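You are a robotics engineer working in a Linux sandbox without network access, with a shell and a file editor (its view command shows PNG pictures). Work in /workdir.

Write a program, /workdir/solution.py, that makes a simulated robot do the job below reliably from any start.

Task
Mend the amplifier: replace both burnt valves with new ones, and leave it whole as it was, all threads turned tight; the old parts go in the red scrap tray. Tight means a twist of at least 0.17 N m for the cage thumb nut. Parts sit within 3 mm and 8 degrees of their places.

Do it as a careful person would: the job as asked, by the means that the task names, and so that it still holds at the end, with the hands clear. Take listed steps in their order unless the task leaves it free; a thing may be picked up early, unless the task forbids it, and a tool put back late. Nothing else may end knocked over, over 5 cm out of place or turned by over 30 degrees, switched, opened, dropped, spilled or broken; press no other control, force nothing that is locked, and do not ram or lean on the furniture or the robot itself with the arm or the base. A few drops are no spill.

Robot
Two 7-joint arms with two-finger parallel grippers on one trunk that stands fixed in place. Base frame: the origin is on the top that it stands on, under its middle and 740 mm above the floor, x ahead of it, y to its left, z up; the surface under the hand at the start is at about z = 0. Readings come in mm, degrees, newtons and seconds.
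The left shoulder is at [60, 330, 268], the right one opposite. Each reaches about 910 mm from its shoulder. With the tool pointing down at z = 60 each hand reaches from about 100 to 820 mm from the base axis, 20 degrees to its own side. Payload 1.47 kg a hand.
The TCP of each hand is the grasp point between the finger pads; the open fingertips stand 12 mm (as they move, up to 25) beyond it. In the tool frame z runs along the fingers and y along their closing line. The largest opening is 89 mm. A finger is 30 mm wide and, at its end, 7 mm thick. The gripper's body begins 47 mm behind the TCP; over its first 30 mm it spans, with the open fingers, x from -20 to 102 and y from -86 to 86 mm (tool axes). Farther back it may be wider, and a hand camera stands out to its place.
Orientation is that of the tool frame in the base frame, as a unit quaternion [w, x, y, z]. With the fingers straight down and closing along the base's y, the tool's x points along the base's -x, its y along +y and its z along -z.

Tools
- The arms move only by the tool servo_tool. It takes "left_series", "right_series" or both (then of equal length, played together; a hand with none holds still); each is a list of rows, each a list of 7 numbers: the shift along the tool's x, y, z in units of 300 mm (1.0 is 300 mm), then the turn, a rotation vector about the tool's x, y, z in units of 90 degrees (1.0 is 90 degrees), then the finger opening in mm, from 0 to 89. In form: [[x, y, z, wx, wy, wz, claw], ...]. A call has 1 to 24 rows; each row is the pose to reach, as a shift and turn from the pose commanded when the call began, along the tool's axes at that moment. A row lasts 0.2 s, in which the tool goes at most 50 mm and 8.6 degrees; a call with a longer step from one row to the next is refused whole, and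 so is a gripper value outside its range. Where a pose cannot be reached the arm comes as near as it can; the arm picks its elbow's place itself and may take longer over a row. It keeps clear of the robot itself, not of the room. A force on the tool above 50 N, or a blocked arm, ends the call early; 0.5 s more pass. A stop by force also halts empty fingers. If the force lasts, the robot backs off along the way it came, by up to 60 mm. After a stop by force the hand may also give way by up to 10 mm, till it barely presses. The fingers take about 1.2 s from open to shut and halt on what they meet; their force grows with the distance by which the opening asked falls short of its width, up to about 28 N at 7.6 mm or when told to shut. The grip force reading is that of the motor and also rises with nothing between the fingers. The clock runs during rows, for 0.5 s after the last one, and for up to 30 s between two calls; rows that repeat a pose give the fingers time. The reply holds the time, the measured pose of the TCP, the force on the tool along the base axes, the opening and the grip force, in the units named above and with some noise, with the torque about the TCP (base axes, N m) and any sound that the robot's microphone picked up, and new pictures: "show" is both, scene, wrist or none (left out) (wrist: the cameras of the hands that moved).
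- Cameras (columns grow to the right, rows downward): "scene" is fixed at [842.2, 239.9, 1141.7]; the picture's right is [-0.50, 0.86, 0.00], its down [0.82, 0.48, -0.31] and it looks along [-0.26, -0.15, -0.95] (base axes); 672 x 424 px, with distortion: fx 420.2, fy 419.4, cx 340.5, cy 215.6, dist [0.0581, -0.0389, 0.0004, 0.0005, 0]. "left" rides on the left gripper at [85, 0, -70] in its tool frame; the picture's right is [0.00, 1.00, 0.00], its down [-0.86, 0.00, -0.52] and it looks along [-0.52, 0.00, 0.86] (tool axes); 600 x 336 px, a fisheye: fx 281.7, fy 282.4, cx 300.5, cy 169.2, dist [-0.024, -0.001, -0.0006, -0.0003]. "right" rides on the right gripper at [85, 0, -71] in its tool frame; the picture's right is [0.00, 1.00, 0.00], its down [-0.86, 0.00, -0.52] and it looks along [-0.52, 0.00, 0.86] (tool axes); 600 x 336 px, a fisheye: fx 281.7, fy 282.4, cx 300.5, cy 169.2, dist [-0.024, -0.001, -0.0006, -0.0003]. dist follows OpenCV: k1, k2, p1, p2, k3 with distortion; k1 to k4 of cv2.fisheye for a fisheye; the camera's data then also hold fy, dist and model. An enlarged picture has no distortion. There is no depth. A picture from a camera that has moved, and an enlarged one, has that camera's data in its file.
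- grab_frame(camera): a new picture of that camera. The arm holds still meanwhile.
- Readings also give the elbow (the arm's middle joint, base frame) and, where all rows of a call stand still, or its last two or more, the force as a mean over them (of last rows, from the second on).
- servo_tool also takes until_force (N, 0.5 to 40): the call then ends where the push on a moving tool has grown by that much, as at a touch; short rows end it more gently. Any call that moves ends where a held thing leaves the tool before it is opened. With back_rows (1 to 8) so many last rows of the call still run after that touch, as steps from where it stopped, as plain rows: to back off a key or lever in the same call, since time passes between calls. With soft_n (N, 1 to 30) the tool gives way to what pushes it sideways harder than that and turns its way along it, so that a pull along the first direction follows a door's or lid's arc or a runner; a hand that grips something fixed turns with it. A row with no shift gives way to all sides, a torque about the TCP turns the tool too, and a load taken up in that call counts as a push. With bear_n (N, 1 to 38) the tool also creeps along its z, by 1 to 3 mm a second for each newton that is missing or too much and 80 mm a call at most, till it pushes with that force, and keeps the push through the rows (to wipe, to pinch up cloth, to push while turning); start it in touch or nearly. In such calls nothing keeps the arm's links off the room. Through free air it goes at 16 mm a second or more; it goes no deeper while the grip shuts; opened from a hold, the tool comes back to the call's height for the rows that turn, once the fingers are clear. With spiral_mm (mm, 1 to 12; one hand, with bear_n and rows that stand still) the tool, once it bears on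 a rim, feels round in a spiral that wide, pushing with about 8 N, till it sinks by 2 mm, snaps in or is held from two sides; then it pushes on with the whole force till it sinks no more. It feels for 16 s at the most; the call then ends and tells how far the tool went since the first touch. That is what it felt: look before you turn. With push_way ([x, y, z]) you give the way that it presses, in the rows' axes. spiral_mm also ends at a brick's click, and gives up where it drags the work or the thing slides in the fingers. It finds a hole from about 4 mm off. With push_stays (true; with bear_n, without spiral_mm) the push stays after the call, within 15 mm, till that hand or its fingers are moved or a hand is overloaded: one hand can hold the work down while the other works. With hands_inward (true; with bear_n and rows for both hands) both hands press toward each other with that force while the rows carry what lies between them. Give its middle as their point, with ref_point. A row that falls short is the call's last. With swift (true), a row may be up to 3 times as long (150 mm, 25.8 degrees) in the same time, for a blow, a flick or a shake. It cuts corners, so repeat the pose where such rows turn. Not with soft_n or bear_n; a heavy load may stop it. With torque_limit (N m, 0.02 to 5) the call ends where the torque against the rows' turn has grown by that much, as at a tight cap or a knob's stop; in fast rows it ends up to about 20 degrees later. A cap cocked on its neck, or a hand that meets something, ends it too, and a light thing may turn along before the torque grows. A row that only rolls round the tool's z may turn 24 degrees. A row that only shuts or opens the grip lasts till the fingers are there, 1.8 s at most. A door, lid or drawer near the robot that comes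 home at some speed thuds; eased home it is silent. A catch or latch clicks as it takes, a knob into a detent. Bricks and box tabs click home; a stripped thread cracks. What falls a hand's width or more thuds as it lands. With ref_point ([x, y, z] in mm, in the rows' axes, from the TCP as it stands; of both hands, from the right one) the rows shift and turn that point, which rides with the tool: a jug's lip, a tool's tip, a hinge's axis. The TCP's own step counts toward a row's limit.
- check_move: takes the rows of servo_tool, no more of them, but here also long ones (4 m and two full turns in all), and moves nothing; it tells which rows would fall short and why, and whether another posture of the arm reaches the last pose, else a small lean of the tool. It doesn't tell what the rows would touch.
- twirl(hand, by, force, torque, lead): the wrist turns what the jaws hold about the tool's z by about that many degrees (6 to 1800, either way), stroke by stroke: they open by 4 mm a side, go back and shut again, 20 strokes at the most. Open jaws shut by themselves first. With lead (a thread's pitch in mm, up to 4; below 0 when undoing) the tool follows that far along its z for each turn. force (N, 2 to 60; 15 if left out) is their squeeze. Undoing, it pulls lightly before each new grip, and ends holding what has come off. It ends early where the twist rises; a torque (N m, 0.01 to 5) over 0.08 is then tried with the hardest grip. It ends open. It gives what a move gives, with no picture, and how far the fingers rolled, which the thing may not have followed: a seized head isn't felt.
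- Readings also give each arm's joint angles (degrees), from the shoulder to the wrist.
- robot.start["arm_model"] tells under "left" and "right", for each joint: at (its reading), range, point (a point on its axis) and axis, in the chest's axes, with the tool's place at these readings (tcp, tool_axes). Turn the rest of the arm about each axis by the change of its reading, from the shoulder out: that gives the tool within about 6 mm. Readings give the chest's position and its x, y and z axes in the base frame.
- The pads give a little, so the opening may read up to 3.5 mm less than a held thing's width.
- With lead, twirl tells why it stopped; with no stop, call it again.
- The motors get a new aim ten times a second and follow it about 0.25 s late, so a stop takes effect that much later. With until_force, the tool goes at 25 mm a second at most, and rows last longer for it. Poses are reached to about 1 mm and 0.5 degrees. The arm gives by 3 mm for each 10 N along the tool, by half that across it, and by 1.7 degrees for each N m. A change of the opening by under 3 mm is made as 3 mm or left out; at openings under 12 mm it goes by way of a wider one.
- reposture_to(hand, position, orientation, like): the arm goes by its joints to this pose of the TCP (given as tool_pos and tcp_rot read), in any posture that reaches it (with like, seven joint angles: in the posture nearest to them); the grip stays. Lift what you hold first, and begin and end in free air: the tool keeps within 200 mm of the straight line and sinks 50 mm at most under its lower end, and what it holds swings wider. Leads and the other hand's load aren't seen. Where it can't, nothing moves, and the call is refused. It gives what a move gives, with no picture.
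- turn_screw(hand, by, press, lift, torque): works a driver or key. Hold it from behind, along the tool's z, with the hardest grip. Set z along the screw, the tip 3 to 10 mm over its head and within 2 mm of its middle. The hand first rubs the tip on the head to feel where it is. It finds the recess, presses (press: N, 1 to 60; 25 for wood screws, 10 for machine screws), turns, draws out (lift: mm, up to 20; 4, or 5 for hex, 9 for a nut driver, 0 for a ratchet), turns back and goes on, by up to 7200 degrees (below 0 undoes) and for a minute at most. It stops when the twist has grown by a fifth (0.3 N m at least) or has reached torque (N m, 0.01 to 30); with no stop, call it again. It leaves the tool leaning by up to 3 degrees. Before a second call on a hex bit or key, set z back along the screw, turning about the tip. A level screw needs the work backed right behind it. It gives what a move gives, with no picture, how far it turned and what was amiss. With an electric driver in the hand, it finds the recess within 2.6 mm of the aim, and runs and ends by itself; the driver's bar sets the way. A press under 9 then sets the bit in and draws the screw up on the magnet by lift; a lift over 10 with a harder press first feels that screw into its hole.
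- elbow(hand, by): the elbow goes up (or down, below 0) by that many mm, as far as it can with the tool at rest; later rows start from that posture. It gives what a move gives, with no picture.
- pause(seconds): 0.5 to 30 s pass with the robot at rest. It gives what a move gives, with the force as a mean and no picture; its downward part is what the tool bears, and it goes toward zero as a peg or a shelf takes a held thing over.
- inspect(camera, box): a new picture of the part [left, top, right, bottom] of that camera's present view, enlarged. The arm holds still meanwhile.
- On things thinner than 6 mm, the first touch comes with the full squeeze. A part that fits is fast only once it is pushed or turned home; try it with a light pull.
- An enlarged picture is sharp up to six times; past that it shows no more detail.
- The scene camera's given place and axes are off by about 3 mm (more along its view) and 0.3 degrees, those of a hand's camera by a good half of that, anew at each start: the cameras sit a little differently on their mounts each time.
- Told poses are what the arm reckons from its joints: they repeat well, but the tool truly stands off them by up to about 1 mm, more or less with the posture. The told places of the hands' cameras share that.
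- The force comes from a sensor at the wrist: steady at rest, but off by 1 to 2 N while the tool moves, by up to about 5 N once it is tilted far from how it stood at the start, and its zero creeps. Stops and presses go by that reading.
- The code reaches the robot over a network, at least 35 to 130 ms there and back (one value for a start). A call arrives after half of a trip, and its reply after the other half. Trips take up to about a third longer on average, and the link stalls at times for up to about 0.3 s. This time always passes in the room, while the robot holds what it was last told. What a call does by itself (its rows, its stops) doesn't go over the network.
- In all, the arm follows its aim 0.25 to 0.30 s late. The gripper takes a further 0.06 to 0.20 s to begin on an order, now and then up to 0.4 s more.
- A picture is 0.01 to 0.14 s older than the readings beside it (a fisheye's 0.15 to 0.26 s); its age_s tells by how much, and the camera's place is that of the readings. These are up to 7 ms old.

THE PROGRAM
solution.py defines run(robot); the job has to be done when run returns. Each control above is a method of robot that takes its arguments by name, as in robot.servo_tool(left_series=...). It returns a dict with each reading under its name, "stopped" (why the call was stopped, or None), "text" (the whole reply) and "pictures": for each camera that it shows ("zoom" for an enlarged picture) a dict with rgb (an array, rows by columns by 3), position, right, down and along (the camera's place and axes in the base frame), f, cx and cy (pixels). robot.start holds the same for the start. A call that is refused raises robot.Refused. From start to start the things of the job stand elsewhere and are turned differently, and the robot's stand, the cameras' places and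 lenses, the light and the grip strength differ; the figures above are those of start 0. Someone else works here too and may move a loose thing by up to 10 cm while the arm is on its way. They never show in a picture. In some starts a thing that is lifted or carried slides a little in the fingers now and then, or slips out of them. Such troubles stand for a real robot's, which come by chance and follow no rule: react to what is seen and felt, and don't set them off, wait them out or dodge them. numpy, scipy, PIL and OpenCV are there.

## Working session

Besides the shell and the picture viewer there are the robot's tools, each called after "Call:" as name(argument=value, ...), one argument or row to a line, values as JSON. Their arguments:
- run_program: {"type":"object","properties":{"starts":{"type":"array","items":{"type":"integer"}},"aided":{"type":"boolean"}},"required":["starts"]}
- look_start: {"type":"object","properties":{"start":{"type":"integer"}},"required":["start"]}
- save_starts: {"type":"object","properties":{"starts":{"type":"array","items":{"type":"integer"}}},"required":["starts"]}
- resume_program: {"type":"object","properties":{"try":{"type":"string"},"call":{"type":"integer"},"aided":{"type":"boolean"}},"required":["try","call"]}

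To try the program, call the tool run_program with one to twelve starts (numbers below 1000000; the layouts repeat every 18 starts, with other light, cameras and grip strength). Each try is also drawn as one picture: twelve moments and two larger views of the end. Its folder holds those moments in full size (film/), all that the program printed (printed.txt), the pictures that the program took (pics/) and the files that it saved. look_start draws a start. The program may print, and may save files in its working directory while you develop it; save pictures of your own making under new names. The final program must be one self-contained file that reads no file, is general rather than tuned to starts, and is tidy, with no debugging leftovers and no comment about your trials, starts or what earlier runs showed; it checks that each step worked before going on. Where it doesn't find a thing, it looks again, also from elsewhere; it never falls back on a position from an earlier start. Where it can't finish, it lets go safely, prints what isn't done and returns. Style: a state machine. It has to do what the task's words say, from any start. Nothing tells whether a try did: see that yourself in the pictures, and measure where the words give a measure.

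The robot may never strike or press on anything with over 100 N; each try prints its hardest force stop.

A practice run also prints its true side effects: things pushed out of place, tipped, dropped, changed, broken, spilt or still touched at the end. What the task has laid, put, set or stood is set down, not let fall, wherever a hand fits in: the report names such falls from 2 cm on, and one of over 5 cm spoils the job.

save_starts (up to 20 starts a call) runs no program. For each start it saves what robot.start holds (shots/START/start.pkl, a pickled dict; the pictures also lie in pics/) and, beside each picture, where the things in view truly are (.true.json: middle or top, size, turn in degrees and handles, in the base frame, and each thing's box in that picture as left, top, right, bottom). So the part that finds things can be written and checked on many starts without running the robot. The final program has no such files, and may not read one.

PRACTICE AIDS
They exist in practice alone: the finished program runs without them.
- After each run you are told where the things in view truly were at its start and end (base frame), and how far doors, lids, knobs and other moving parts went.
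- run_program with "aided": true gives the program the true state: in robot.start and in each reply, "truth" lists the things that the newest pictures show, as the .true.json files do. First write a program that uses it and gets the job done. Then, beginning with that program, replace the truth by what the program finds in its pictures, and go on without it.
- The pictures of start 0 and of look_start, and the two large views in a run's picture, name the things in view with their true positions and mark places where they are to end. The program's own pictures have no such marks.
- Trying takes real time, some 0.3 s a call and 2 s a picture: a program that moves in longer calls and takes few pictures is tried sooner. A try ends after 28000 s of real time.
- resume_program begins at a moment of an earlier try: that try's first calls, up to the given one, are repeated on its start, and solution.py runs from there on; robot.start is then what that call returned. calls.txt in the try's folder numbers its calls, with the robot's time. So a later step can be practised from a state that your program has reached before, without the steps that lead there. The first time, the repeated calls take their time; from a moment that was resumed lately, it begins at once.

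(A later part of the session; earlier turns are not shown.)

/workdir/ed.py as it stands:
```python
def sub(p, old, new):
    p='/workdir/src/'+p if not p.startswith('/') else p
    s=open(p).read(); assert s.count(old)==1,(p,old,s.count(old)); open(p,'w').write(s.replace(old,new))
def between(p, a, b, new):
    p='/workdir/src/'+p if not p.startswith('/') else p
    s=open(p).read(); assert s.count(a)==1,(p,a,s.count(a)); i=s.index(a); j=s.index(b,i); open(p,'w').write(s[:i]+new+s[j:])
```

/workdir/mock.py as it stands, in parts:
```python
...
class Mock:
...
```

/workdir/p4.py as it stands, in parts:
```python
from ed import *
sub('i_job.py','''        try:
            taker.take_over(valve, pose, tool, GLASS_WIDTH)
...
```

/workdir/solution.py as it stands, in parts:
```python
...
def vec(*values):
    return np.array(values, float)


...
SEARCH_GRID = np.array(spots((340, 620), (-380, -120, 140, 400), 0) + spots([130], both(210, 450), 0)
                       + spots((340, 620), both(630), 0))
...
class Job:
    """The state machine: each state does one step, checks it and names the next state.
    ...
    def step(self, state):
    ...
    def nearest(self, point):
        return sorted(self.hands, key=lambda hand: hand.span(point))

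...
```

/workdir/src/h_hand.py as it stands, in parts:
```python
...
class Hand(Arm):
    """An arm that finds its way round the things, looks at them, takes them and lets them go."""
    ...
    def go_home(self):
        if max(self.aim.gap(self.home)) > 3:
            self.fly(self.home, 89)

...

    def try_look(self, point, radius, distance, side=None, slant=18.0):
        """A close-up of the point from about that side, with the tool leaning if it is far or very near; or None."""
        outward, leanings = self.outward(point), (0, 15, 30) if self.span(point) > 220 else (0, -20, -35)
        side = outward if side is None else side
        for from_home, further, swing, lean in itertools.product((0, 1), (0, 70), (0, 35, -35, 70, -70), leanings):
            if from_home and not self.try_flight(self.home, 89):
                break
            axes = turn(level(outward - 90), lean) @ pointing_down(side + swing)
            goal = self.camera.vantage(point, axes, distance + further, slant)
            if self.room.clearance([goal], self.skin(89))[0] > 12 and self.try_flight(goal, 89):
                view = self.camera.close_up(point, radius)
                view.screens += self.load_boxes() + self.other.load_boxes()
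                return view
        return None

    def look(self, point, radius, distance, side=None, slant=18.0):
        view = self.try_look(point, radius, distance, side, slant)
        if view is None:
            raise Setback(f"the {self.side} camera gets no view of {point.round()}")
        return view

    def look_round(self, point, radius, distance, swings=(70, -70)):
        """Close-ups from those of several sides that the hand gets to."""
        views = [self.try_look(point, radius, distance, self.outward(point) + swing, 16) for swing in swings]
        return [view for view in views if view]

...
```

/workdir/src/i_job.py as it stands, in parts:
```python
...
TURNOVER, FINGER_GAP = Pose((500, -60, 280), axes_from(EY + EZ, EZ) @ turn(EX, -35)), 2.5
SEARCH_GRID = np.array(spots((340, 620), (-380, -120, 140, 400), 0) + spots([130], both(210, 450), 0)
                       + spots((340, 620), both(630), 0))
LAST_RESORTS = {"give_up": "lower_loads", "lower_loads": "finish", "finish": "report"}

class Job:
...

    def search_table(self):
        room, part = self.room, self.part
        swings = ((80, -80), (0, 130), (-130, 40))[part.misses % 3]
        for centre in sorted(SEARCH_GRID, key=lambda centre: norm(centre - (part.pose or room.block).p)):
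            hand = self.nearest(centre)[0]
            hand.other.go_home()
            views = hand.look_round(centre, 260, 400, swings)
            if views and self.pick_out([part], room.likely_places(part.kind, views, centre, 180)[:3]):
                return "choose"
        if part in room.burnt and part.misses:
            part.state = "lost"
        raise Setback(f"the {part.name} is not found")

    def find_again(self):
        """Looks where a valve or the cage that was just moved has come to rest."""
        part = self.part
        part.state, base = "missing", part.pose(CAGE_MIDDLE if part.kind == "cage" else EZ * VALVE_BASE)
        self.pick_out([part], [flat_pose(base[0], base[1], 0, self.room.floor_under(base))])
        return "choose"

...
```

```bash
cd /workdir; cmp solution.py old/solution_clean_e.py && echo same; sed -n 150,330p src/b_arm.py; for s in 204 209 211 213; do ls -ld --time-style=+%T runs/059_start$s/film.png; done
```

```text
same
                return stopped
        return None

    def reposture(self, joints):
        """Brings the arm to about these joint angles with the tool where it is, unless the robot finds no way."""
        x, y, z, w = map(float, Rotation.from_matrix(self.aim.R).as_quat())
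        try:
            return self.link.call("reposture_to", hand=self.side, position=self.aim.p.tolist(),
                                  orientation=[w, x, y, z], like=joints.tolist())["stopped"]
        except self.link.robot.Refused:
            return None

    def nearest_on(self, way):
        """The pose on a chain of rows that is nearest to the measured one."""
        here = self.pose
        poses = [a.toward(b, share) for a, b in zip(way, way[1:]) for share in np.linspace(0, 1, 41)]
        return min(poses, key=lambda pose: math.hypot(*pose.gap(here)))

    def line(self, start, end, claw, step=45.0, twist=8.0):
        distance, angle = start.gap(end)
        count = max(1, math.ceil(distance / step), math.ceil(angle / twist))
        return [(start.toward(end, k / count), claw) for k in range(1, count + 1)]

    def go(self, *poses, claw=None, step=45.0, twist=8.0, rest=0, **options):
        """Moves through the poses on straight lines."""
        claw = self.claw if claw is None else claw
        steps, start = [], self.aim
        for pose in poses:
            steps += self.line(start, pose, claw, step, twist)
            start = pose
        return self.play(steps + steps[-1:] * rest, **options)

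    def arm_room(self, joints, obstacles):
        """The room that the forearm has to spare from one list of boxes, and the upper arm from the other."""
        points = self.chain.forward(joints)[1]
        return vec(distance_to(obstacles[0], np.linspace(points[3], points[4], 8)).min() - 95,
                   distance_to(obstacles[1], np.linspace(points[0], points[2], 13)[4:]).min() - 85)

    def column_gap(self, pose):
        """How near the gripper and its camera come to the axis of the arm's own column."""
        corners = pose([(102, 0, -70), (0, 60, -100), (0, -60, -100), (-54, 0, -100)])
        return np.linalg.norm((corners - self.chain.shoulder)[:, :2], axis=1).min()

    def course(self, goal, start, joints, obstacles=((), ())):
        """The poses on a straight way to the goal and the joint angles at its end, or None.

        It rolls the way round that keeps the wrist off its stop, never lets the wrist straighten out, keeps the
        arm off the obstacles and the gripper off the column."""
        swing = unit(np.cross(start.R[:, 2], goal.R[:, 2])) * angle_between(start.R[:, 2], goal.R[:, 2])
        roll = rotvec((from_rotvec(swing) @ start.R).T @ goal.R)[2]

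        def way(twist):
            count = max(1, math.ceil(norm(goal.p - start.p) / 45), math.ceil(abs(twist) / 20 + norm(swing) / 10))
            return [Pose(start.p + s * (goal.p - start.p), from_rotvec(s * swing) @ start.R @ turn(EZ, s * twist))
                    for s in np.arange(1, count + 1) / count]

        least_bend, least_room = min(18.0, joints[5]), np.minimum(0, self.arm_room(joints, obstacles) - 3)
        for pose in way(roll)[-1::-2][::-1]:
            joints = self.chain.solve(pose, joints)
            if joints is None or joints[5] < least_bend or np.any(self.arm_room(joints, obstacles) < least_room):
                return None
        tool, _, axes = self.chain.forward(joints)
        roll += (wrap(joints[6]) - joints[6]) * np.sign(axes[6] @ tool.R[:, 2])
        joints[6] = wrap(joints[6])
        poses, least_gap = way(roll), min(COLUMN_GAP, self.column_gap(start) - 3)
        if abs(joints[6]) > self.chain.high[6] or min(map(self.column_gap, poses)) < least_gap:
            return None
        return poses, joints

    def settle(self, goal):
        """Trims the aim if the tool has come to rest beside the goal."""
        here = self.pose
        miss = goal.p - here.p
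        if norm(np.cross(miss, goal.R[:, 2])) > 1.0 or here.gap(goal)[1] > 0.7:
            self.go(Pose(self.aim.p + 0.7 * miss, goal.R @ here.R.T @ self.aim.R))

    def grip(self, claw, rest=0):
        self.play([(self.aim, claw)] * (1 + rest))
        return self.opening

    def rolls(self, start, degrees, claw, advance=0.0):
        count = max(1, math.ceil(abs(degrees) / 23.5))
        return [(start * Pose(EZ * advance * k / count, turn(EZ, degrees * k / count)), claw)
                for k in range(1, count + 1)]

    def roll_room(self):
        """How far the wrist can roll about the tool's z: (back, forth), the first one negative."""
        tool, _, axes = self.chain.forward(self.joints)
        ends = np.sign(axes[6] @ tool.R[:, 2]) * (vec(self.chain.low[6], self.chain.high[6]) - self.joints[6])
        return ends.min(), ends.max()


class Link:
    """The robot's controls, with the newest readings and the number of snaps heard."""

    def __init__(self, robot):
        self.robot, self.latest, self.snaps = robot, dict(robot.start), 0

    def call(self, control, **arguments):
        reply = getattr(self.robot, control)(**arguments)
        self.latest.update(reply)
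        self.snaps += any("heard" in line and "snap" in line for line in reply["text"].splitlines())
        return reply


-rw-r--r-- 1 agent agent 1634034 00:00:00 runs/059_start204/film.png
-rw-r--r-- 1 agent agent 1538350 00:00:00 runs/059_start209/film.png
-rw-r--r-- 1 agent agent 1599561 00:00:00 runs/059_start211/film.png
-rw-r--r-- 1 agent agent 1681851 00:00:00 runs/059_start213/film.png
```

View /workdir/runs/059_start211/film.png

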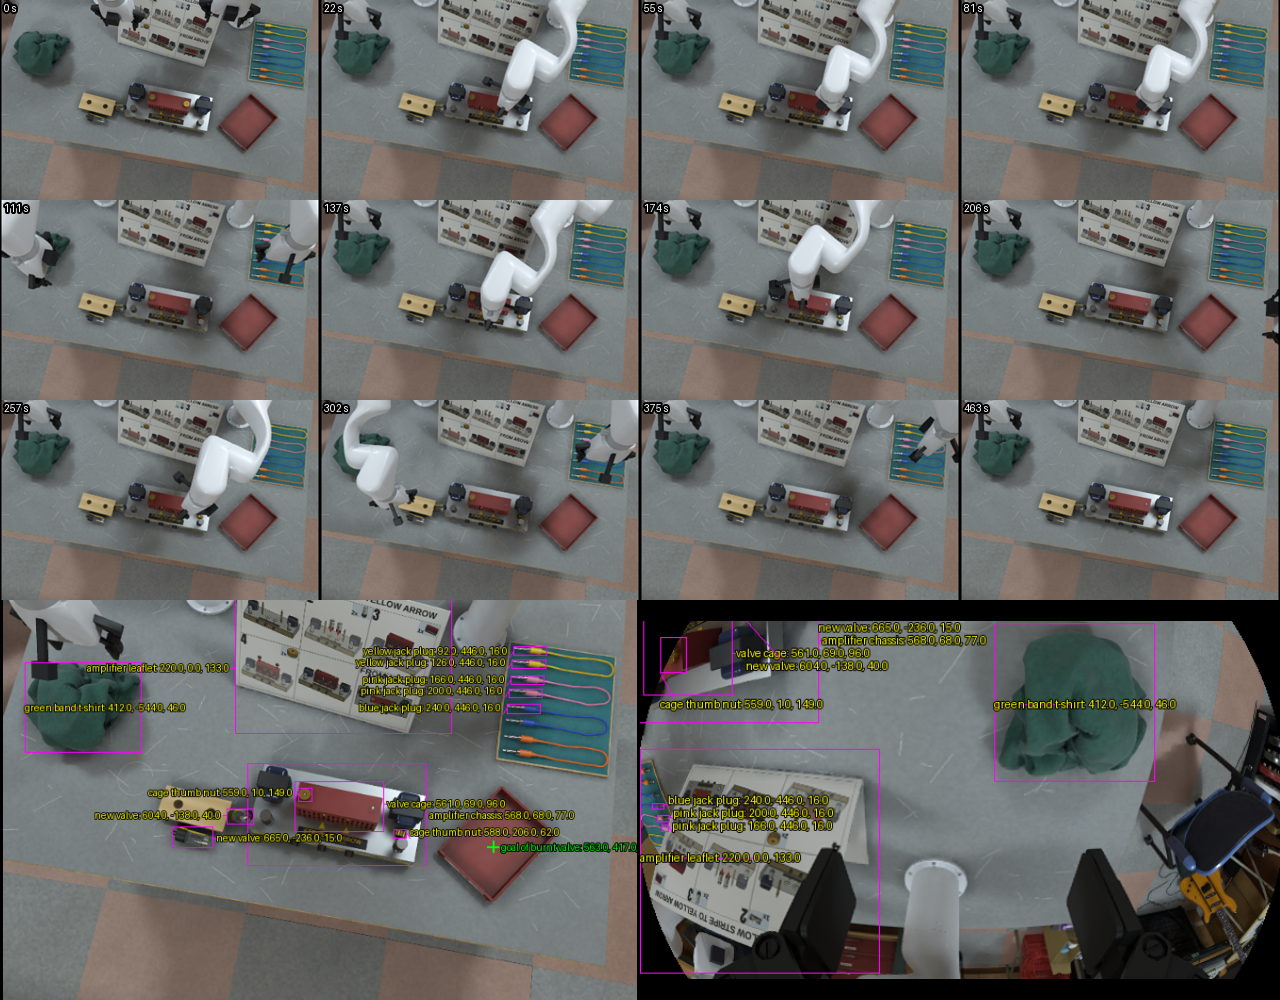

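View /workdir/runs/059_start209/film.png

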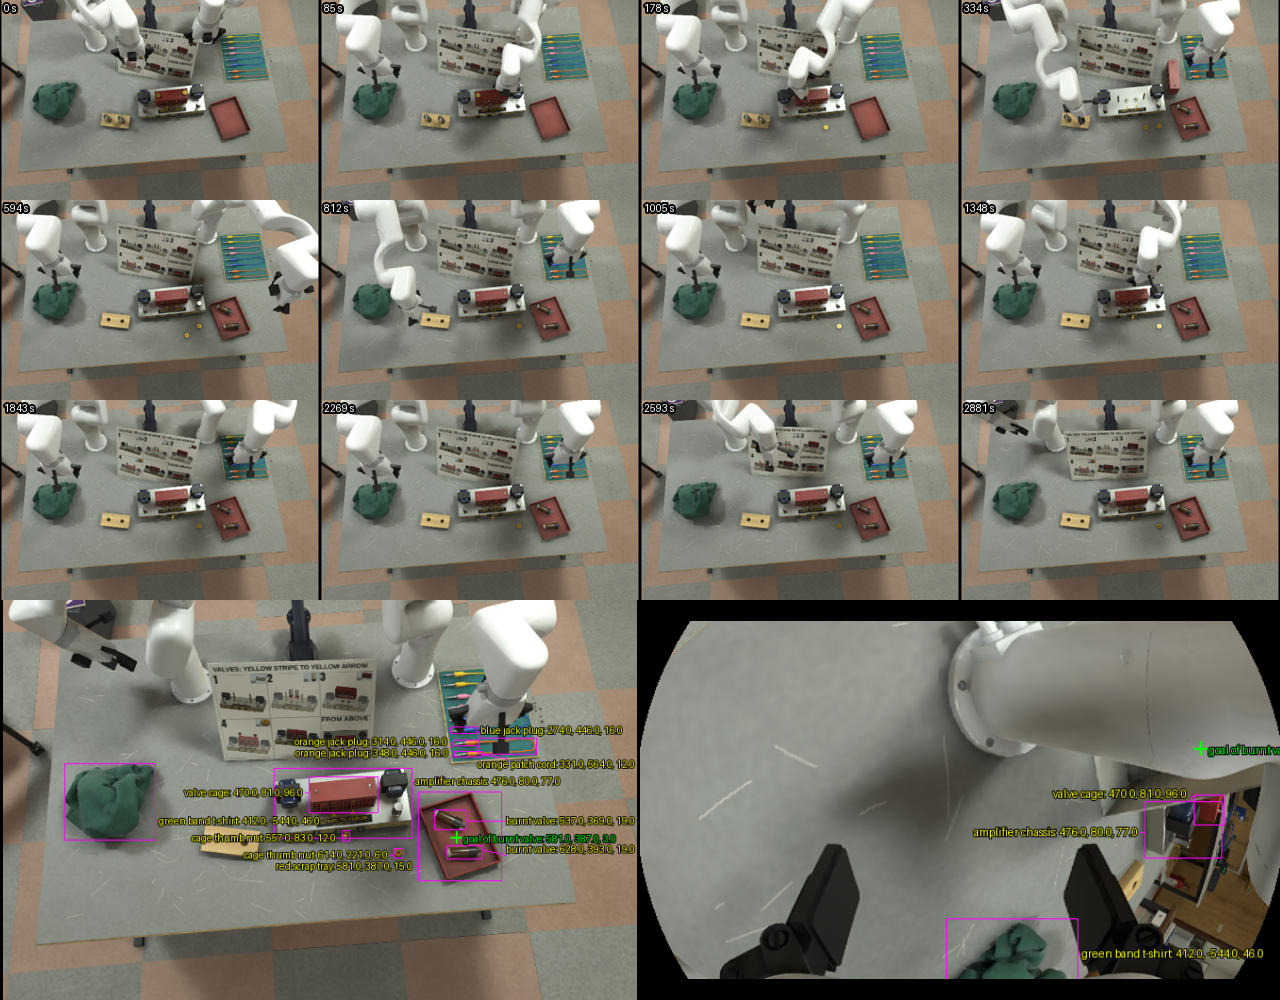

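```bash
cd /workdir && sed -n 100,236p src/h_hand.py; tail -30 runs/059_start211/calls.txt | tr '\n' ';'; echo; tail -30 runs/059_start209/calls.txt | tr '\n' ';'
```

```text
            gap = np.minimum(gap, gaps[end] - 2 + 0.2 * away)
            height = np.minimum(height, heights[end] - 10 + np.maximum(0, away - 60))
        return bool(np.all((gaps >= gap) & (heights >= height)))

    def way_to(self, goal, skin):
        """The poses on a clear way to the goal, straight or over the things; or None.

        The way home may begin with a step aside."""
        obstacles = self.obstacles()
        detours = [[]] + [[self.aim.moved(step)] for step in SIDESTEPS if goal is self.home]
        for detour, height in itertools.product(detours, (0, 150, 200, 250, 300, 370)):
            ends = (detour or [self.aim]) + [goal]
            raised = [pose.moved(EZ * (height - pose.p[2])) for pose in ends if pose.p[2] < height - 10]
            if height and not raised:
                continue
            poses, joints = [self.aim], self.joints
            for station in detour + raised + [goal]:
                course = self.course(station, poses[-1], joints, obstacles)
                if course is None:
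                    break
                poses, joints = poses + course[0] + course[0][-1:], course[1]
            else:
                if self.is_clear(poses, skin):
                    return poses
        return None

    # ---- moving

    def try_flight(self, goal, claw=None):
        """Goes to the goal through free air, slowly where it sinks low. Tells whether there was a way."""
        claw = self.claw if claw is None or self.load else claw
        if max(self.aim.gap(goal)) < 0.5 and claw == self.claw:
            return True
        skin = self.skin(max(claw, self.claw))
        poses = self.way_to(goal, skin)
        if poses is None:
            return False
        rows = []
        for a, b in zip(poses, poses[1:] + poses[-1:]):
            sinks = b.p[2] < a.p[2] - 5 and b(skin)[:, 2].min() < LOW_FLIGHT - 10
            rows += self.line(a, b, claw, 16 if sinks else 50, 25)
        ending = self.upright_joints(goal)
        leg = 5 if ending is not None and self.arm_room(ending, self.obstacles())[1] < 45 else 24
        for first in range(0, len(rows), leg):
            self.check_free(self.play(rows[first:first + leg], swift=True))
            self.raise_elbow()
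        if max(self.pose.gap(goal)) > 3:
            self.aim = self.pose
            self.move(goal, rest=1)
        return max(self.pose.gap(goal)) < 4

    def fly(self, goal, claw=None):
        if not (self.try_flight(goal, claw) or self.try_flight(self.home, claw) and self.try_flight(goal, claw)):
            raise Setback(f"the {self.side} hand finds no way to {goal.p.round()}")

    def upright_joints(self, pose):
        return self.chain.solve(pose, np.r_[ELBOW_UP[:3], self.joints[3:]], upright=True)

    def raise_elbow(self):
        """Brings an elbow that has swung aside back on top, if the tool has room to sway meanwhile."""
        joints = self.joints
        if self.chain.swivel(joints) < 12 and abs(joints[2]) < 60:
            return
        upright = self.upright_joints(self.aim)
        if upright is None or abs(upright[6]) > self.chain.high[6] - 4:
            return
        sway = [self.chain.forward(between)[0] for between in np.linspace(joints, upright, 9)]
        if self.is_clear(sway, self.skin(self.claw)):
            self.check_free(self.reposture(upright))

    def go_home(self):
        if max(self.aim.gap(self.home)) > 3:
            self.fly(self.home, 89)

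    def check_free(self, stopped):
        """Makes sure that a move has met nothing."""
        self.check_load()
        if not stopped and norm(self.force) > 15:
            self.go(self.pose)
            stopped = "it presses on something"
        if stopped:
            raise Setback(f"the {self.side} hand was stopped: {stopped}")

    def move(self, *poses, **options):
        """A straight move that is to meet nothing."""
        self.check_free(self.go(*poses, **options))

    def feel(self, goal, force, step=5.0):
        """A slow straight move. Tells whether it met something."""
        stopped = self.go(goal, step=step, until_force=force)
        self.check_load()
        return bool(stopped)

    def push_down(self, limit, lowest, idle_twist=None):
        """Pushes down in short steps to a snap, that force or that height, trimming out the arm's sideways give.

        Given the twist that the wrist reads in free air, it also turns the way that a key leads the load."""
        line, snaps = self.pose, self.link.snaps
        for _ in range(14):
            here, force = self.pose, self.force
            if self.link.snaps > snaps or force[2] > limit or here.p[2] < lowest:
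                break
            if idle_twist is not None:
                line = Pose(line.p, turn(EZ, np.clip(30 * (self.torque[2] - idle_twist), -2, 2)) @ line.R)
            trim = (line.p - here.p + 0.15 * force) * (1, 1, 0)
            if self.go(Pose(self.aim.p + trim - 3.5 * EZ, line.R @ here.R.T @ self.aim.R), rest=1):
                break
        self.go(Pose((*line.p[:2], self.pose.p[2]), line.R), step=5)
        self.check_load()

    def line_up(self, goal):
        """Goes to the goal exactly."""
        self.move(goal, step=25)
        self.settle(goal)

    def wind_up(self, direction):
        """Rolls the wrist to the end from which it can turn furthest that way, and returns how far that is."""
        back, forth = self.roll_room()
        self.play(self.rolls(self.aim, (back + 6) if direction > 0 else (forth - 6), self.claw))
        return direction * (forth - back - 12)

    def wrench(self, idle_twist):
        """Rolls on in small steps until the nut is tight, and returns the twist that it bears; or None.

        It goes by plain steps, since the wrist springs back after a stop."""
        twists = [0.0, 0.0]
        while len(twists) < 40 and self.roll_room()[1] > 10:
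            self.play(self.rolls(self.aim, 3, self.claw))
            twists.append(self.torque[2] - idle_twist)
            if np.mean(twists[-3:]) >= TIGHT:
                return np.mean(twists[-3:])
            if len(twists) > 10 and np.mean(np.abs(twists[-8:])) < 0.05:
                break
        return None

    def draw_back(self, distance):
        """Backs off along the tool's axis, or straight up where that way is barred."""
238 407.9 s inspect;239 412.2 s servo_tool;240 413.3 s reposture_to;241 413.5 s inspect;242 416.4 s servo_tool;243 418.4 s reposture_to;244 421.0 s servo_tool;245 421.2 s inspect;246 424.7 s servo_tool;247 424.9 s inspect;248 432.1 s servo_tool;249 433.9 s reposture_to;250 434.0 s inspect;251 436.5 s servo_tool;252 437.8 s reposture_to;253 437.9 s inspect;254 441.0 s servo_tool;255 442.1 s servo_tool;256 444.6 s servo_tool;257 445.6 s servo_tool;258 448.1 s servo_tool;259 449.2 s servo_tool;260 451.6 s servo_tool;261 452.7 s servo_tool;262 455.1 s servo_tool;263 456.1 s servo_tool;264 458.6 s servo_tool;265 459.6 s servo_tool;266 462.1 s servo_tool;267 463.1 s servo_tool;
1603 2838.9 s reposture_to;1604 2839.0 s inspect;1605 2841.2 s servo_tool;1606 2841.3 s inspect;1607 2844.2 s servo_tool;1608 2845.6 s reposture_to;1609 2845.7 s inspect;1610 2848.2 s servo_tool;1611 2849.7 s reposture_to;1612 2851.3 s servo_tool;1613 2852.6 s reposture_to;1614 2853.4 s servo_tool;1615 2853.5 s inspect;1616 2857.8 s servo_tool;1617 2859.4 s reposture_to;1618 2859.5 s inspect;1619 2862.2 s servo_tool;1620 2863.2 s servo_tool;1621 2865.1 s servo_tool;1622 2866.1 s servo_tool;1623 2868.0 s servo_tool;1624 2869.0 s servo_tool;1625 2870.9 s servo_tool;1626 2871.9 s servo_tool;1627 2873.8 s servo_tool;1628 2874.8 s servo_tool;1629 2876.7 s servo_tool;1630 2877.7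 s servo_tool;1631 2879.6 s servo_tool;1632 2880.6 s servo_tool;
```

Call:
save_starts(
  starts=[0],
)

```text
shots/0: start.pkl, pics/000_scene.true.json, pics/000_right.true.json, pics/000_left.true.json
```

```bash
cd /workdir; stat -c '%z %n' runs/059_start213/printed.txt runs/059_start204/printed.txt runs/059_start213 runs/058_start184/printed.txt; for s in 209 211; do echo $s; for f in $(ls runs/059_start$s/pics/*.json | sort -V | tail -5); do python3 -c "
import json,sys; j=json.load(open('$f')); print('  ', [round(v) for v in j['position']], [round(v,2) for v in j['along']])"; done; done; sed -n 62,103p src/h_hand.py; grep -n "SIDESTEPS\|^def spots\|^def both" src/[a-z]_*.py; sed -n 1,60p mock.py | cut -c1-170; cat mocks.sh; nproc
```

```text
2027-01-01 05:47:13.585934283 +0000 runs/059_start213/printed.txt
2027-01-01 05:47:09.097934094 +0000 runs/059_start204/printed.txt
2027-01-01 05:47:40.733935428 +0000 runs/059_start213
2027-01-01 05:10:09.815424509 +0000 runs/058_start184/printed.txt
209
   [233, -487, 384] [-0.49, 0.17, -0.86]
   [218, -526, 165] [-0.64, 0.64, -0.43]
   [85, -472, 232] [0.33, 0.38, -0.86]
   [84, -558, 178] [-0.33, 0.78, -0.53]
   [-21, -497, 211] [0.53, 0.28, -0.8]
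211
   [234, 174, 385] [-0.49, 0.17, -0.86]
   [423, 227, 210] [-0.9, 0.14, -0.42]
   [309, 174, 189] [-0.39, 0.68, -0.62]
   [-96, 126, 164] [0.61, 0.68, -0.42]
   [-65, 251, 233] [0.48, -0.16, -0.86]

    def easiest(self, point, sides):
        """The camera's headings, those first that leave the wrist most room."""
        return sorted(sides, key=lambda side: abs(wrap(side - self.outward(point))))

    def skin(self, claw):
        if self.load:
            return np.vstack([gripper_points(self.load.width), self.load.points(self.load.hold)])
        return gripper_points(claw)

    def load_boxes(self):
        return [self.load.box(self.pose * self.load.hold)] if self.load else []

    def obstacles(self):
        """What the forearm, and what the upper arm, could run into."""
        room = self.room
        return room.boxes_above(LOW_FLIGHT - 5), [leaflet_ridge(room.leaflet)] if room.leaflet else []

    def reaches(self, *poses):
        """Whether the tool gets from its home through these poses with the wrist off its stop."""
        start, joints, obstacles = self.home, self.home_joints, self.obstacles()
        for pose in poses:
            course = self.course(pose, start, joints, obstacles)
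            if course is None or abs(course[1][6]) > self.chain.high[6] - 12:
                return False
            start, joints = pose, course[1]
        return True

    def is_clear(self, poses, skin):
        """Whether a way keeps off the things, the other arm and whatever else lies on the table."""
        poses = [a.toward(b, share) for a, b in zip(poses, poses[1:]) for share in (0, 0.33, 0.67)] + poses[-1:]
        world = np.array([pose(skin) for pose in poses])
        other = self.other.shape() + self.other.load_boxes()
        gaps = np.minimum(self.room.clearance(poses, skin), distance_to(other, world).min(1))
        heights = world[..., 2].min(1)
        gap, height = 22.0, LOW_FLIGHT
        for end in (0, -1):
            away = np.linalg.norm((world - world[end])[..., :2], axis=-1).max(1)
            gap = np.minimum(gap, gaps[end] - 2 + 0.2 * away)
            height = np.minimum(height, heights[end] - 10 + np.maximum(0, away - 60))
        return bool(np.all((gaps >= gap) & (heights >= height)))

src/e_plan.py:22:def spots(xs, ys, z):
src/e_plan.py:30:def both(*values):
src/h_hand.py:7:SIDESTEPS = ring(90, 8, 25) + ring(70, 8, 90)
src/h_hand.py:109:        detours = [[]] + [[self.aim.moved(step)] for step in SIDESTEPS if goal is self.home]
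"""Kinematic dry run: no physics, fits succeed at their guess."""
import sys
import lab
from lab import *
G=vars(lab)
class Mock:
    def __init__(s,n):
        s.start,s.V,s.T=start(n); s.now=dict(s.start); s.t=0; s.width={'left':0,'right':0}; s.calls=0
        arms=arms_of(s.start); s.chain={h:a.chain for h,a in arms.items()}; s.aim={h:a.pose for h,a in arms.items()}; s.worst=[]
    def servo_tool(s,**k):
        h='left' if 'left_series' in k else 'right'; base=s.aim[h]; j=np.array(s.now[h+'_joint angles']); last=np.zeros(7); s.calls+=1
        assert 1<=len(k[h+'_series'])<=24
        for r in k[h+'_series'][:3 if 'torque_limit' in k and JOB.part.rise<0.9 else 24]:
            r=np.array(r); f=3 if k.get('swift') else 1
            d=norm(r[:3]-last[:3])*300; a=norm(rotvec(from_rotvec(last[3:6]*90).T@from_rotvec(r[3:6]*90)))
            pure=d<1e-3 and norm(r[3:5]-last[3:5])<1e-4
            assert d<=50*f and a<=(24 if pure and f==1 else 8.6*f),(d,a,k.keys()); last=r
            assert 0<=r[6]<=89
            p=base*Pose(r[:3]*300,from_rotvec(r[3:6]*90)); q=s.chain[h].solve(p,j,0.5)
            if q is None or abs(q[6])>178: s.worst.append((s.calls,h,p.p.round()))
            if q is not None: j=q
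            s.t+=0.2
        s.aim[h]=p; x,y,z,w=Rotation.from_matrix(p.R).as_quat(); s.t+=.6
        if r[6]>s.width[h]: s.width[h]=0
        s.now.update({h+'_tool_pos':list(p.p),h+'_tcp_rot':[w,x,y,z],h+'_joint angles':list(j),h+'_opening':max(r[6],s.width[h]),'time_s':s.t})
        tight='torque_limit' in k and JOB.part.rise<0.9
        s.twisted=tight or getattr(s,'twisted',False) and r[6]<11.5
        s.now[h+'_wrist_torque']=[0,0,.3*s.twisted]
        return dict(s.now,stopped='torque' if tight else None,text='heard: snap' if 'until_force' not in k and JOB.part in JOB.room.new and p.p[2]<117 else '')
    def reposture_to(s,hand,position,orientation,like):
        json.dumps([position,orientation,like]); s.reps=getattr(s,'reps',0)+1
        s.now[hand+'_joint angles']=list(s.chain[hand].solve(s.aim[hand],like,upright=True)); s.t+=2; return dict(s.now,text='',stopped=None)
    def inspect(s,camera,box): return dict(s.now,text='',pictures={'zoom':s.start['pictures'][camera]})
    def grab_frame(s,camera): return dict(s.now,text='',pictures={camera:s.start['pictures'][camera]})
real_fit=fit_outline
G['fit_outline']=lambda views,outline,pose,*a,**k: Fit(pose,0.8,1.0)
G['seek_outline']=lambda views,outline,pose,*a: pose
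G['mount_error']=lambda *a: vec(.01,0,0)
G['stripe_turned']=lambda v,p,s: (p*flat_pose(0,0,-90 if abs(p.R[2,2])>.9 else np.random.uniform(-180,180)),.3)
_take=Hand.close_on
def take(self,part,tool,width,leeway=3.5):
    self.link.robot.width[self.side]=0; self._w=width; g=self.grip
    def grip(c,rest=0): self.link.robot.width[self.side]=width; return g(c,rest)
    self.grip=grip; _take(self,part,tool,width,leeway); del self.grip
Hand.close_on=take
_grip=Arm.play
def play(self,steps,**k):
    if steps and steps[-1][1]<11.5: self.link.robot.width[self.side]=24.8
    return _grip(self,steps,**k)
Hand.play=play
def feel(self,goal,force,step=5):
    who=sys._getframe(1).f_code.co_name
    up={'set_down':10,'roll_away':4,'drag_cage':8,'lower_onto':4+(6 if self.load and self.load.kind=='nut' else 0)}.get(who,0)
    self.go(goal.moved(EZ*up),step=5); return up>0
Hand.feel=feel
_furn=Room.furnish; _map=Room.map_floor
def furnish(self,views):
    T=JOB.link.robot.T; V=list(JOB.link.robot.V.values()); _furn(self,V)
    c=tr(T,'valve cage')[0]; self.amplifier=flat_pose(*c['centre'][:2],c['yaw']); return True
Room.furnish=furnish; Room.map_floor=lambda self,v:_map(self,list(JOB.link.robot.V.values()))
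#!/bin/bash
cd /workdir; python3 mock.py $(seq 0 17) > m_a.txt 2>&1 & 
cd /workdir; python3 mock.py $(seq 18 35) > m_b.txt 2>&1; wait
cat m_a.txt m_b.txt | grep -v "is mended\|turned tight" | grep -v "OK.*report \[\]$" | cut -c1-250; echo "ok: $(cat m_a.txt m_b.txt | grep -c 'OK.*report \[\]$')"; grep -h "set_aside\|<" m_a.txt m_b.txt | cut -c1-90
2
```

```bash
cd /workdir && export OMP_NUM_THREADS=1 && python3 - <<'EOF'
from ed import *
d=open('old/src_clean_d/h_hand.py').read(); a='    def try_look('; b='    def look(self'
between('h_hand.py',a,b,d[d.index(a):d.index(b)])
d=open('old/src_clean_d/i_job.py').read(); a='    def search_table('; b='    def find_again('
between('i_job.py',a,b,d[d.index(a):d.index(b)])
between('i_job.py','SEARCH_GRID = ','LAST_RESORTS = ','')
EOF
./mk.sh && cp solution.py old/solution_clean_f.py; diff old/solution_clean_d.py solution.py; sed -n 60,100p mock.py | cut -c1-220
```

```text
149a150,152
> COLUMN_GAP = 110.0
> 
> 
358c361
<         poses, least_gap = way(roll), min(110, self.column_gap(start) - 3)
---
>         poses, least_gap = way(roll), min(COLUMN_GAP, self.column_gap(start) - 3)
1394c1397,1399
<     for side, offset, lean in itertools.product(range(0, 360, 15), (0, 8, -8, 11, -11, 14, -14), (0, 8, -8, 16, -16)):
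---
>     stances = list(itertools.product((0, 8, -8, 11, -11, 14, -14), (0, 8, -8, 16, -16)))
>     stances += [(3 if on_edge(nut) else -10, lean) for lean in (-26, -38)]
>     for side, (offset, lean) in itertools.product(range(0, 360, 15), stances):
1784c1789,1790
<                       for k, ((cost, tool), gap) in enumerate(zip(grips, gaps)) if gap > 4]
---
>                       for k, ((cost, tool), gap) in enumerate(zip(grips, gaps))
>                       if gap > 4 and self.column_gap(tool) > COLUMN_GAP]
1822c1828,1830
<         """Ways to slide the cage under open fingertips: the tool's poses, and the cage's pose at the end."""
---
>         """Ways to slide the cage under open fingertips: the tool's poses, and the cage's pose at the end.
> 
>         By a wall the tool leans, and presses with the fingertips' corners."""
1824c1832,1834
<         press = Pose(cage.pose(CAGE_MIDDLE) * (1, 1, 2), pointing_down(cage.pose.yaw + 90)).advanced(-fingertip(89))
---
>         presses = [Pose(cage.pose(CAGE_MIDDLE) * (1, 1, 2), pointing_down(cage.pose.yaw + side, lean))
>                    * flat_pose(-corner, 0, 0, -fingertip(89))
>                    for lean, corner in ((0, 0), (-25, PAD_HALF)) for side in (90, -90)]
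1826c1836
<             for tools in ([shift * press * flat_pose(0, 0, side) for shift in shifts] for side in (0, 180)):
---
>             for tools in ([shift * press for shift in shifts] for press in presses):
2090c2100,2101
<         if on_edge(part.hold) or any(other.state != "mended" for other in room.new + [room.cage] if other is not part):
---
>         too_early = any(other.state != "mended" for other in room.new + [room.cage] if other is not part)
>         if too_early or part.kind == "nut" and abs(part.hold.R[2, 2]) < 0.91:
2118c2129
<         """Fixes the amplifier's pose by its two posts."""
---
>         """Fixes the amplifier's pose by its two posts. Until the work begins, it also calibrates the camera anew."""
2119a2131,2132
>         if not self.visits["undo_nut"]:
>             hand.camera.error = np.zeros(3)
2401c2414
<                   bear_n=12)
---
>                   bear_n=12, push_way=(-start.R[2]).tolist())
Room.furnish=furnish; Room.map_floor=lambda self,v:_map(self,list(JOB.link.robot.V.values()))
def search_block(self):
    self.left.go_home(); self.right.look(self.room.block.p,300,400,100); self.right.calibrate(block_outline,self.room.block,23,130,240)
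    for v,t in zip(self.room.new,tr(self.link.robot.T,'new valve')):
        c=np.array(t['centre'],float)
        if t['tilt']==0: v.state,v.pose='standing',flat_pose(*c[:2],t['yaw'],54)
        else:
            v.state='loose'; slope=90-t['tilt'] if t['tilt']<80 else -2
            ps=[Pose(c,(flat_pose(0,0,t['yaw']+a)*resting_valve(slope,0)).R) for a in (FLIP*90,0,180,45,135,125)]
            v.pose=next((p for p in ps if distance_to(self.room.boxes(v),p(np.outer([-28,0,28],EZ))).min()>11),ps[0])
    return 'choose'
Job.search_block=search_block
def see_loose(self,part,near,swings):
    assert len(self.look_round(near(EZ*18),95,230,swings))==2; return part.pose
Hand.see_loose=see_loose
Job.check_tray=lambda self:(self.see_tray(),'choose')[1]
Mock.Refused=type('Refused',(Exception,),{})
FLIP=1
if __name__=='__main__':
  for n in [int(a) for a in sys.argv[1:]]:
    t0=time.time(); np.random.seed(n); FLIP=1 if n<18 else -1; robot=Mock(n); JOB=job=Job(robot); state='survey'; seq=[]
    while state:
        t1=time.time()
        if state not in('choose','use_load'): seq.append(state)
        if state=='fetch_part': seq[-1]+=str(job.part.pose.p[:2].round().astype(int).tolist())
        state=job.step(state)
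        if time.time()-t1>8: seq[-1]+=f'<{time.time()-t1:.0f}s>'
        if job.setbacks: print([(v.state,v.pose.p.round(),v.pose.R[:,2].round(2)) for v in job.room.new if v.pose], job.room.block.p, job.room.block.yaw); break
    print(n,'OK' if not job.setbacks else 'FAIL',f'sim {robot.t:.0f}s calls {robot.calls}+{getattr(robot,"reps",0)} cpu {time.time()-t0:.0f}s',' '.join(s for s in seq if '<' in s or '[' in s or s in('set_aside','roll_awa
```

```bash
cd /workdir && export OMP_NUM_THREADS=1 && timeout 290 ./mocks.sh 2>&1 | tail -7 | cut -c1-120
```

```text
ok: 36
13 OK sim 551s calls 255+1 cpu 15s roll_away set_aside fetch_part[410, 42] fetch_part[422,
16 OK sim 582s calls 283+1 cpu 15s roll_away roll_away set_aside fetch_part[434, 18] fetch
30 OK sim 553s calls 254+1 cpu 14s roll_away set_aside fetch_part[350, -150] fetch_part[45
31 OK sim 557s calls 255+2 cpu 15s roll_away set_aside fetch_part[410, 42] fetch_part[422,
```

```bash
cd /workdir && export OMP_NUM_THREADS=1 && cat > m13.py <<'EOF'
import mock, sys, re, textwrap
from mock import *
mode=sys.argv[1]
cs=[vec(x,y,0) for x in (340,620) for y in (-380,-120,140,400)]; sw=[(80,-80)]
if mode=='removed':
    s=open('old/src_clean_e/h_hand.py').read(); ns={}
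    exec(textwrap.dedent(s[s.index('    def try_look('):s.index('    def look(self')]),G,ns); Hand.try_look=ns['try_look']
    cs=[vec(130,y,0) for y in (210,-210,450,-450)]; sw=[(80,-80),(0,130),(-130,40)]
t0=time.time(); bad=n=0
for k in (13,11,4,7,0,2,9,16):
    if time.time()-t0>100: break
    for swings in sw:
        for c in cs:
            if time.time()-t0>100: break
            if n==0 or fresh or k!=last:
                mock.JOB=job=Job(Mock(k)); job.step('survey'); fresh=False; last=k
            h=job.nearest(c)[0]; n+=1
            try:
                h.other.go_home(); h.look_round(c,260,400,swings); h.go_home()
            except Setback as e:
                bad+=1; fresh=True; print(mode,k,c[:2],swings,e,flush=True)
print(mode,'stuck',bad,'of',n)
EOF
(timeout 140 python3 m13.py kept > m_a.txt 2>&1 &) ; timeout 140 python3 m13.py removed 2>&1 | tail -12; sleep 3; tail -6 m_a.txt; cmp solution.py old/solution_clean_f.py && python3 -c "import solution; print('final file imports, run:', callable(solution.run))"; awk 'length>120' solution.py | wc -l; grep -c "SEARCH_GRID\|pickle\|truth" solution.py
```

```text
removed stuck 0 of 96
kept stuck 0 of 64
final file imports, run: True
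0
0
```

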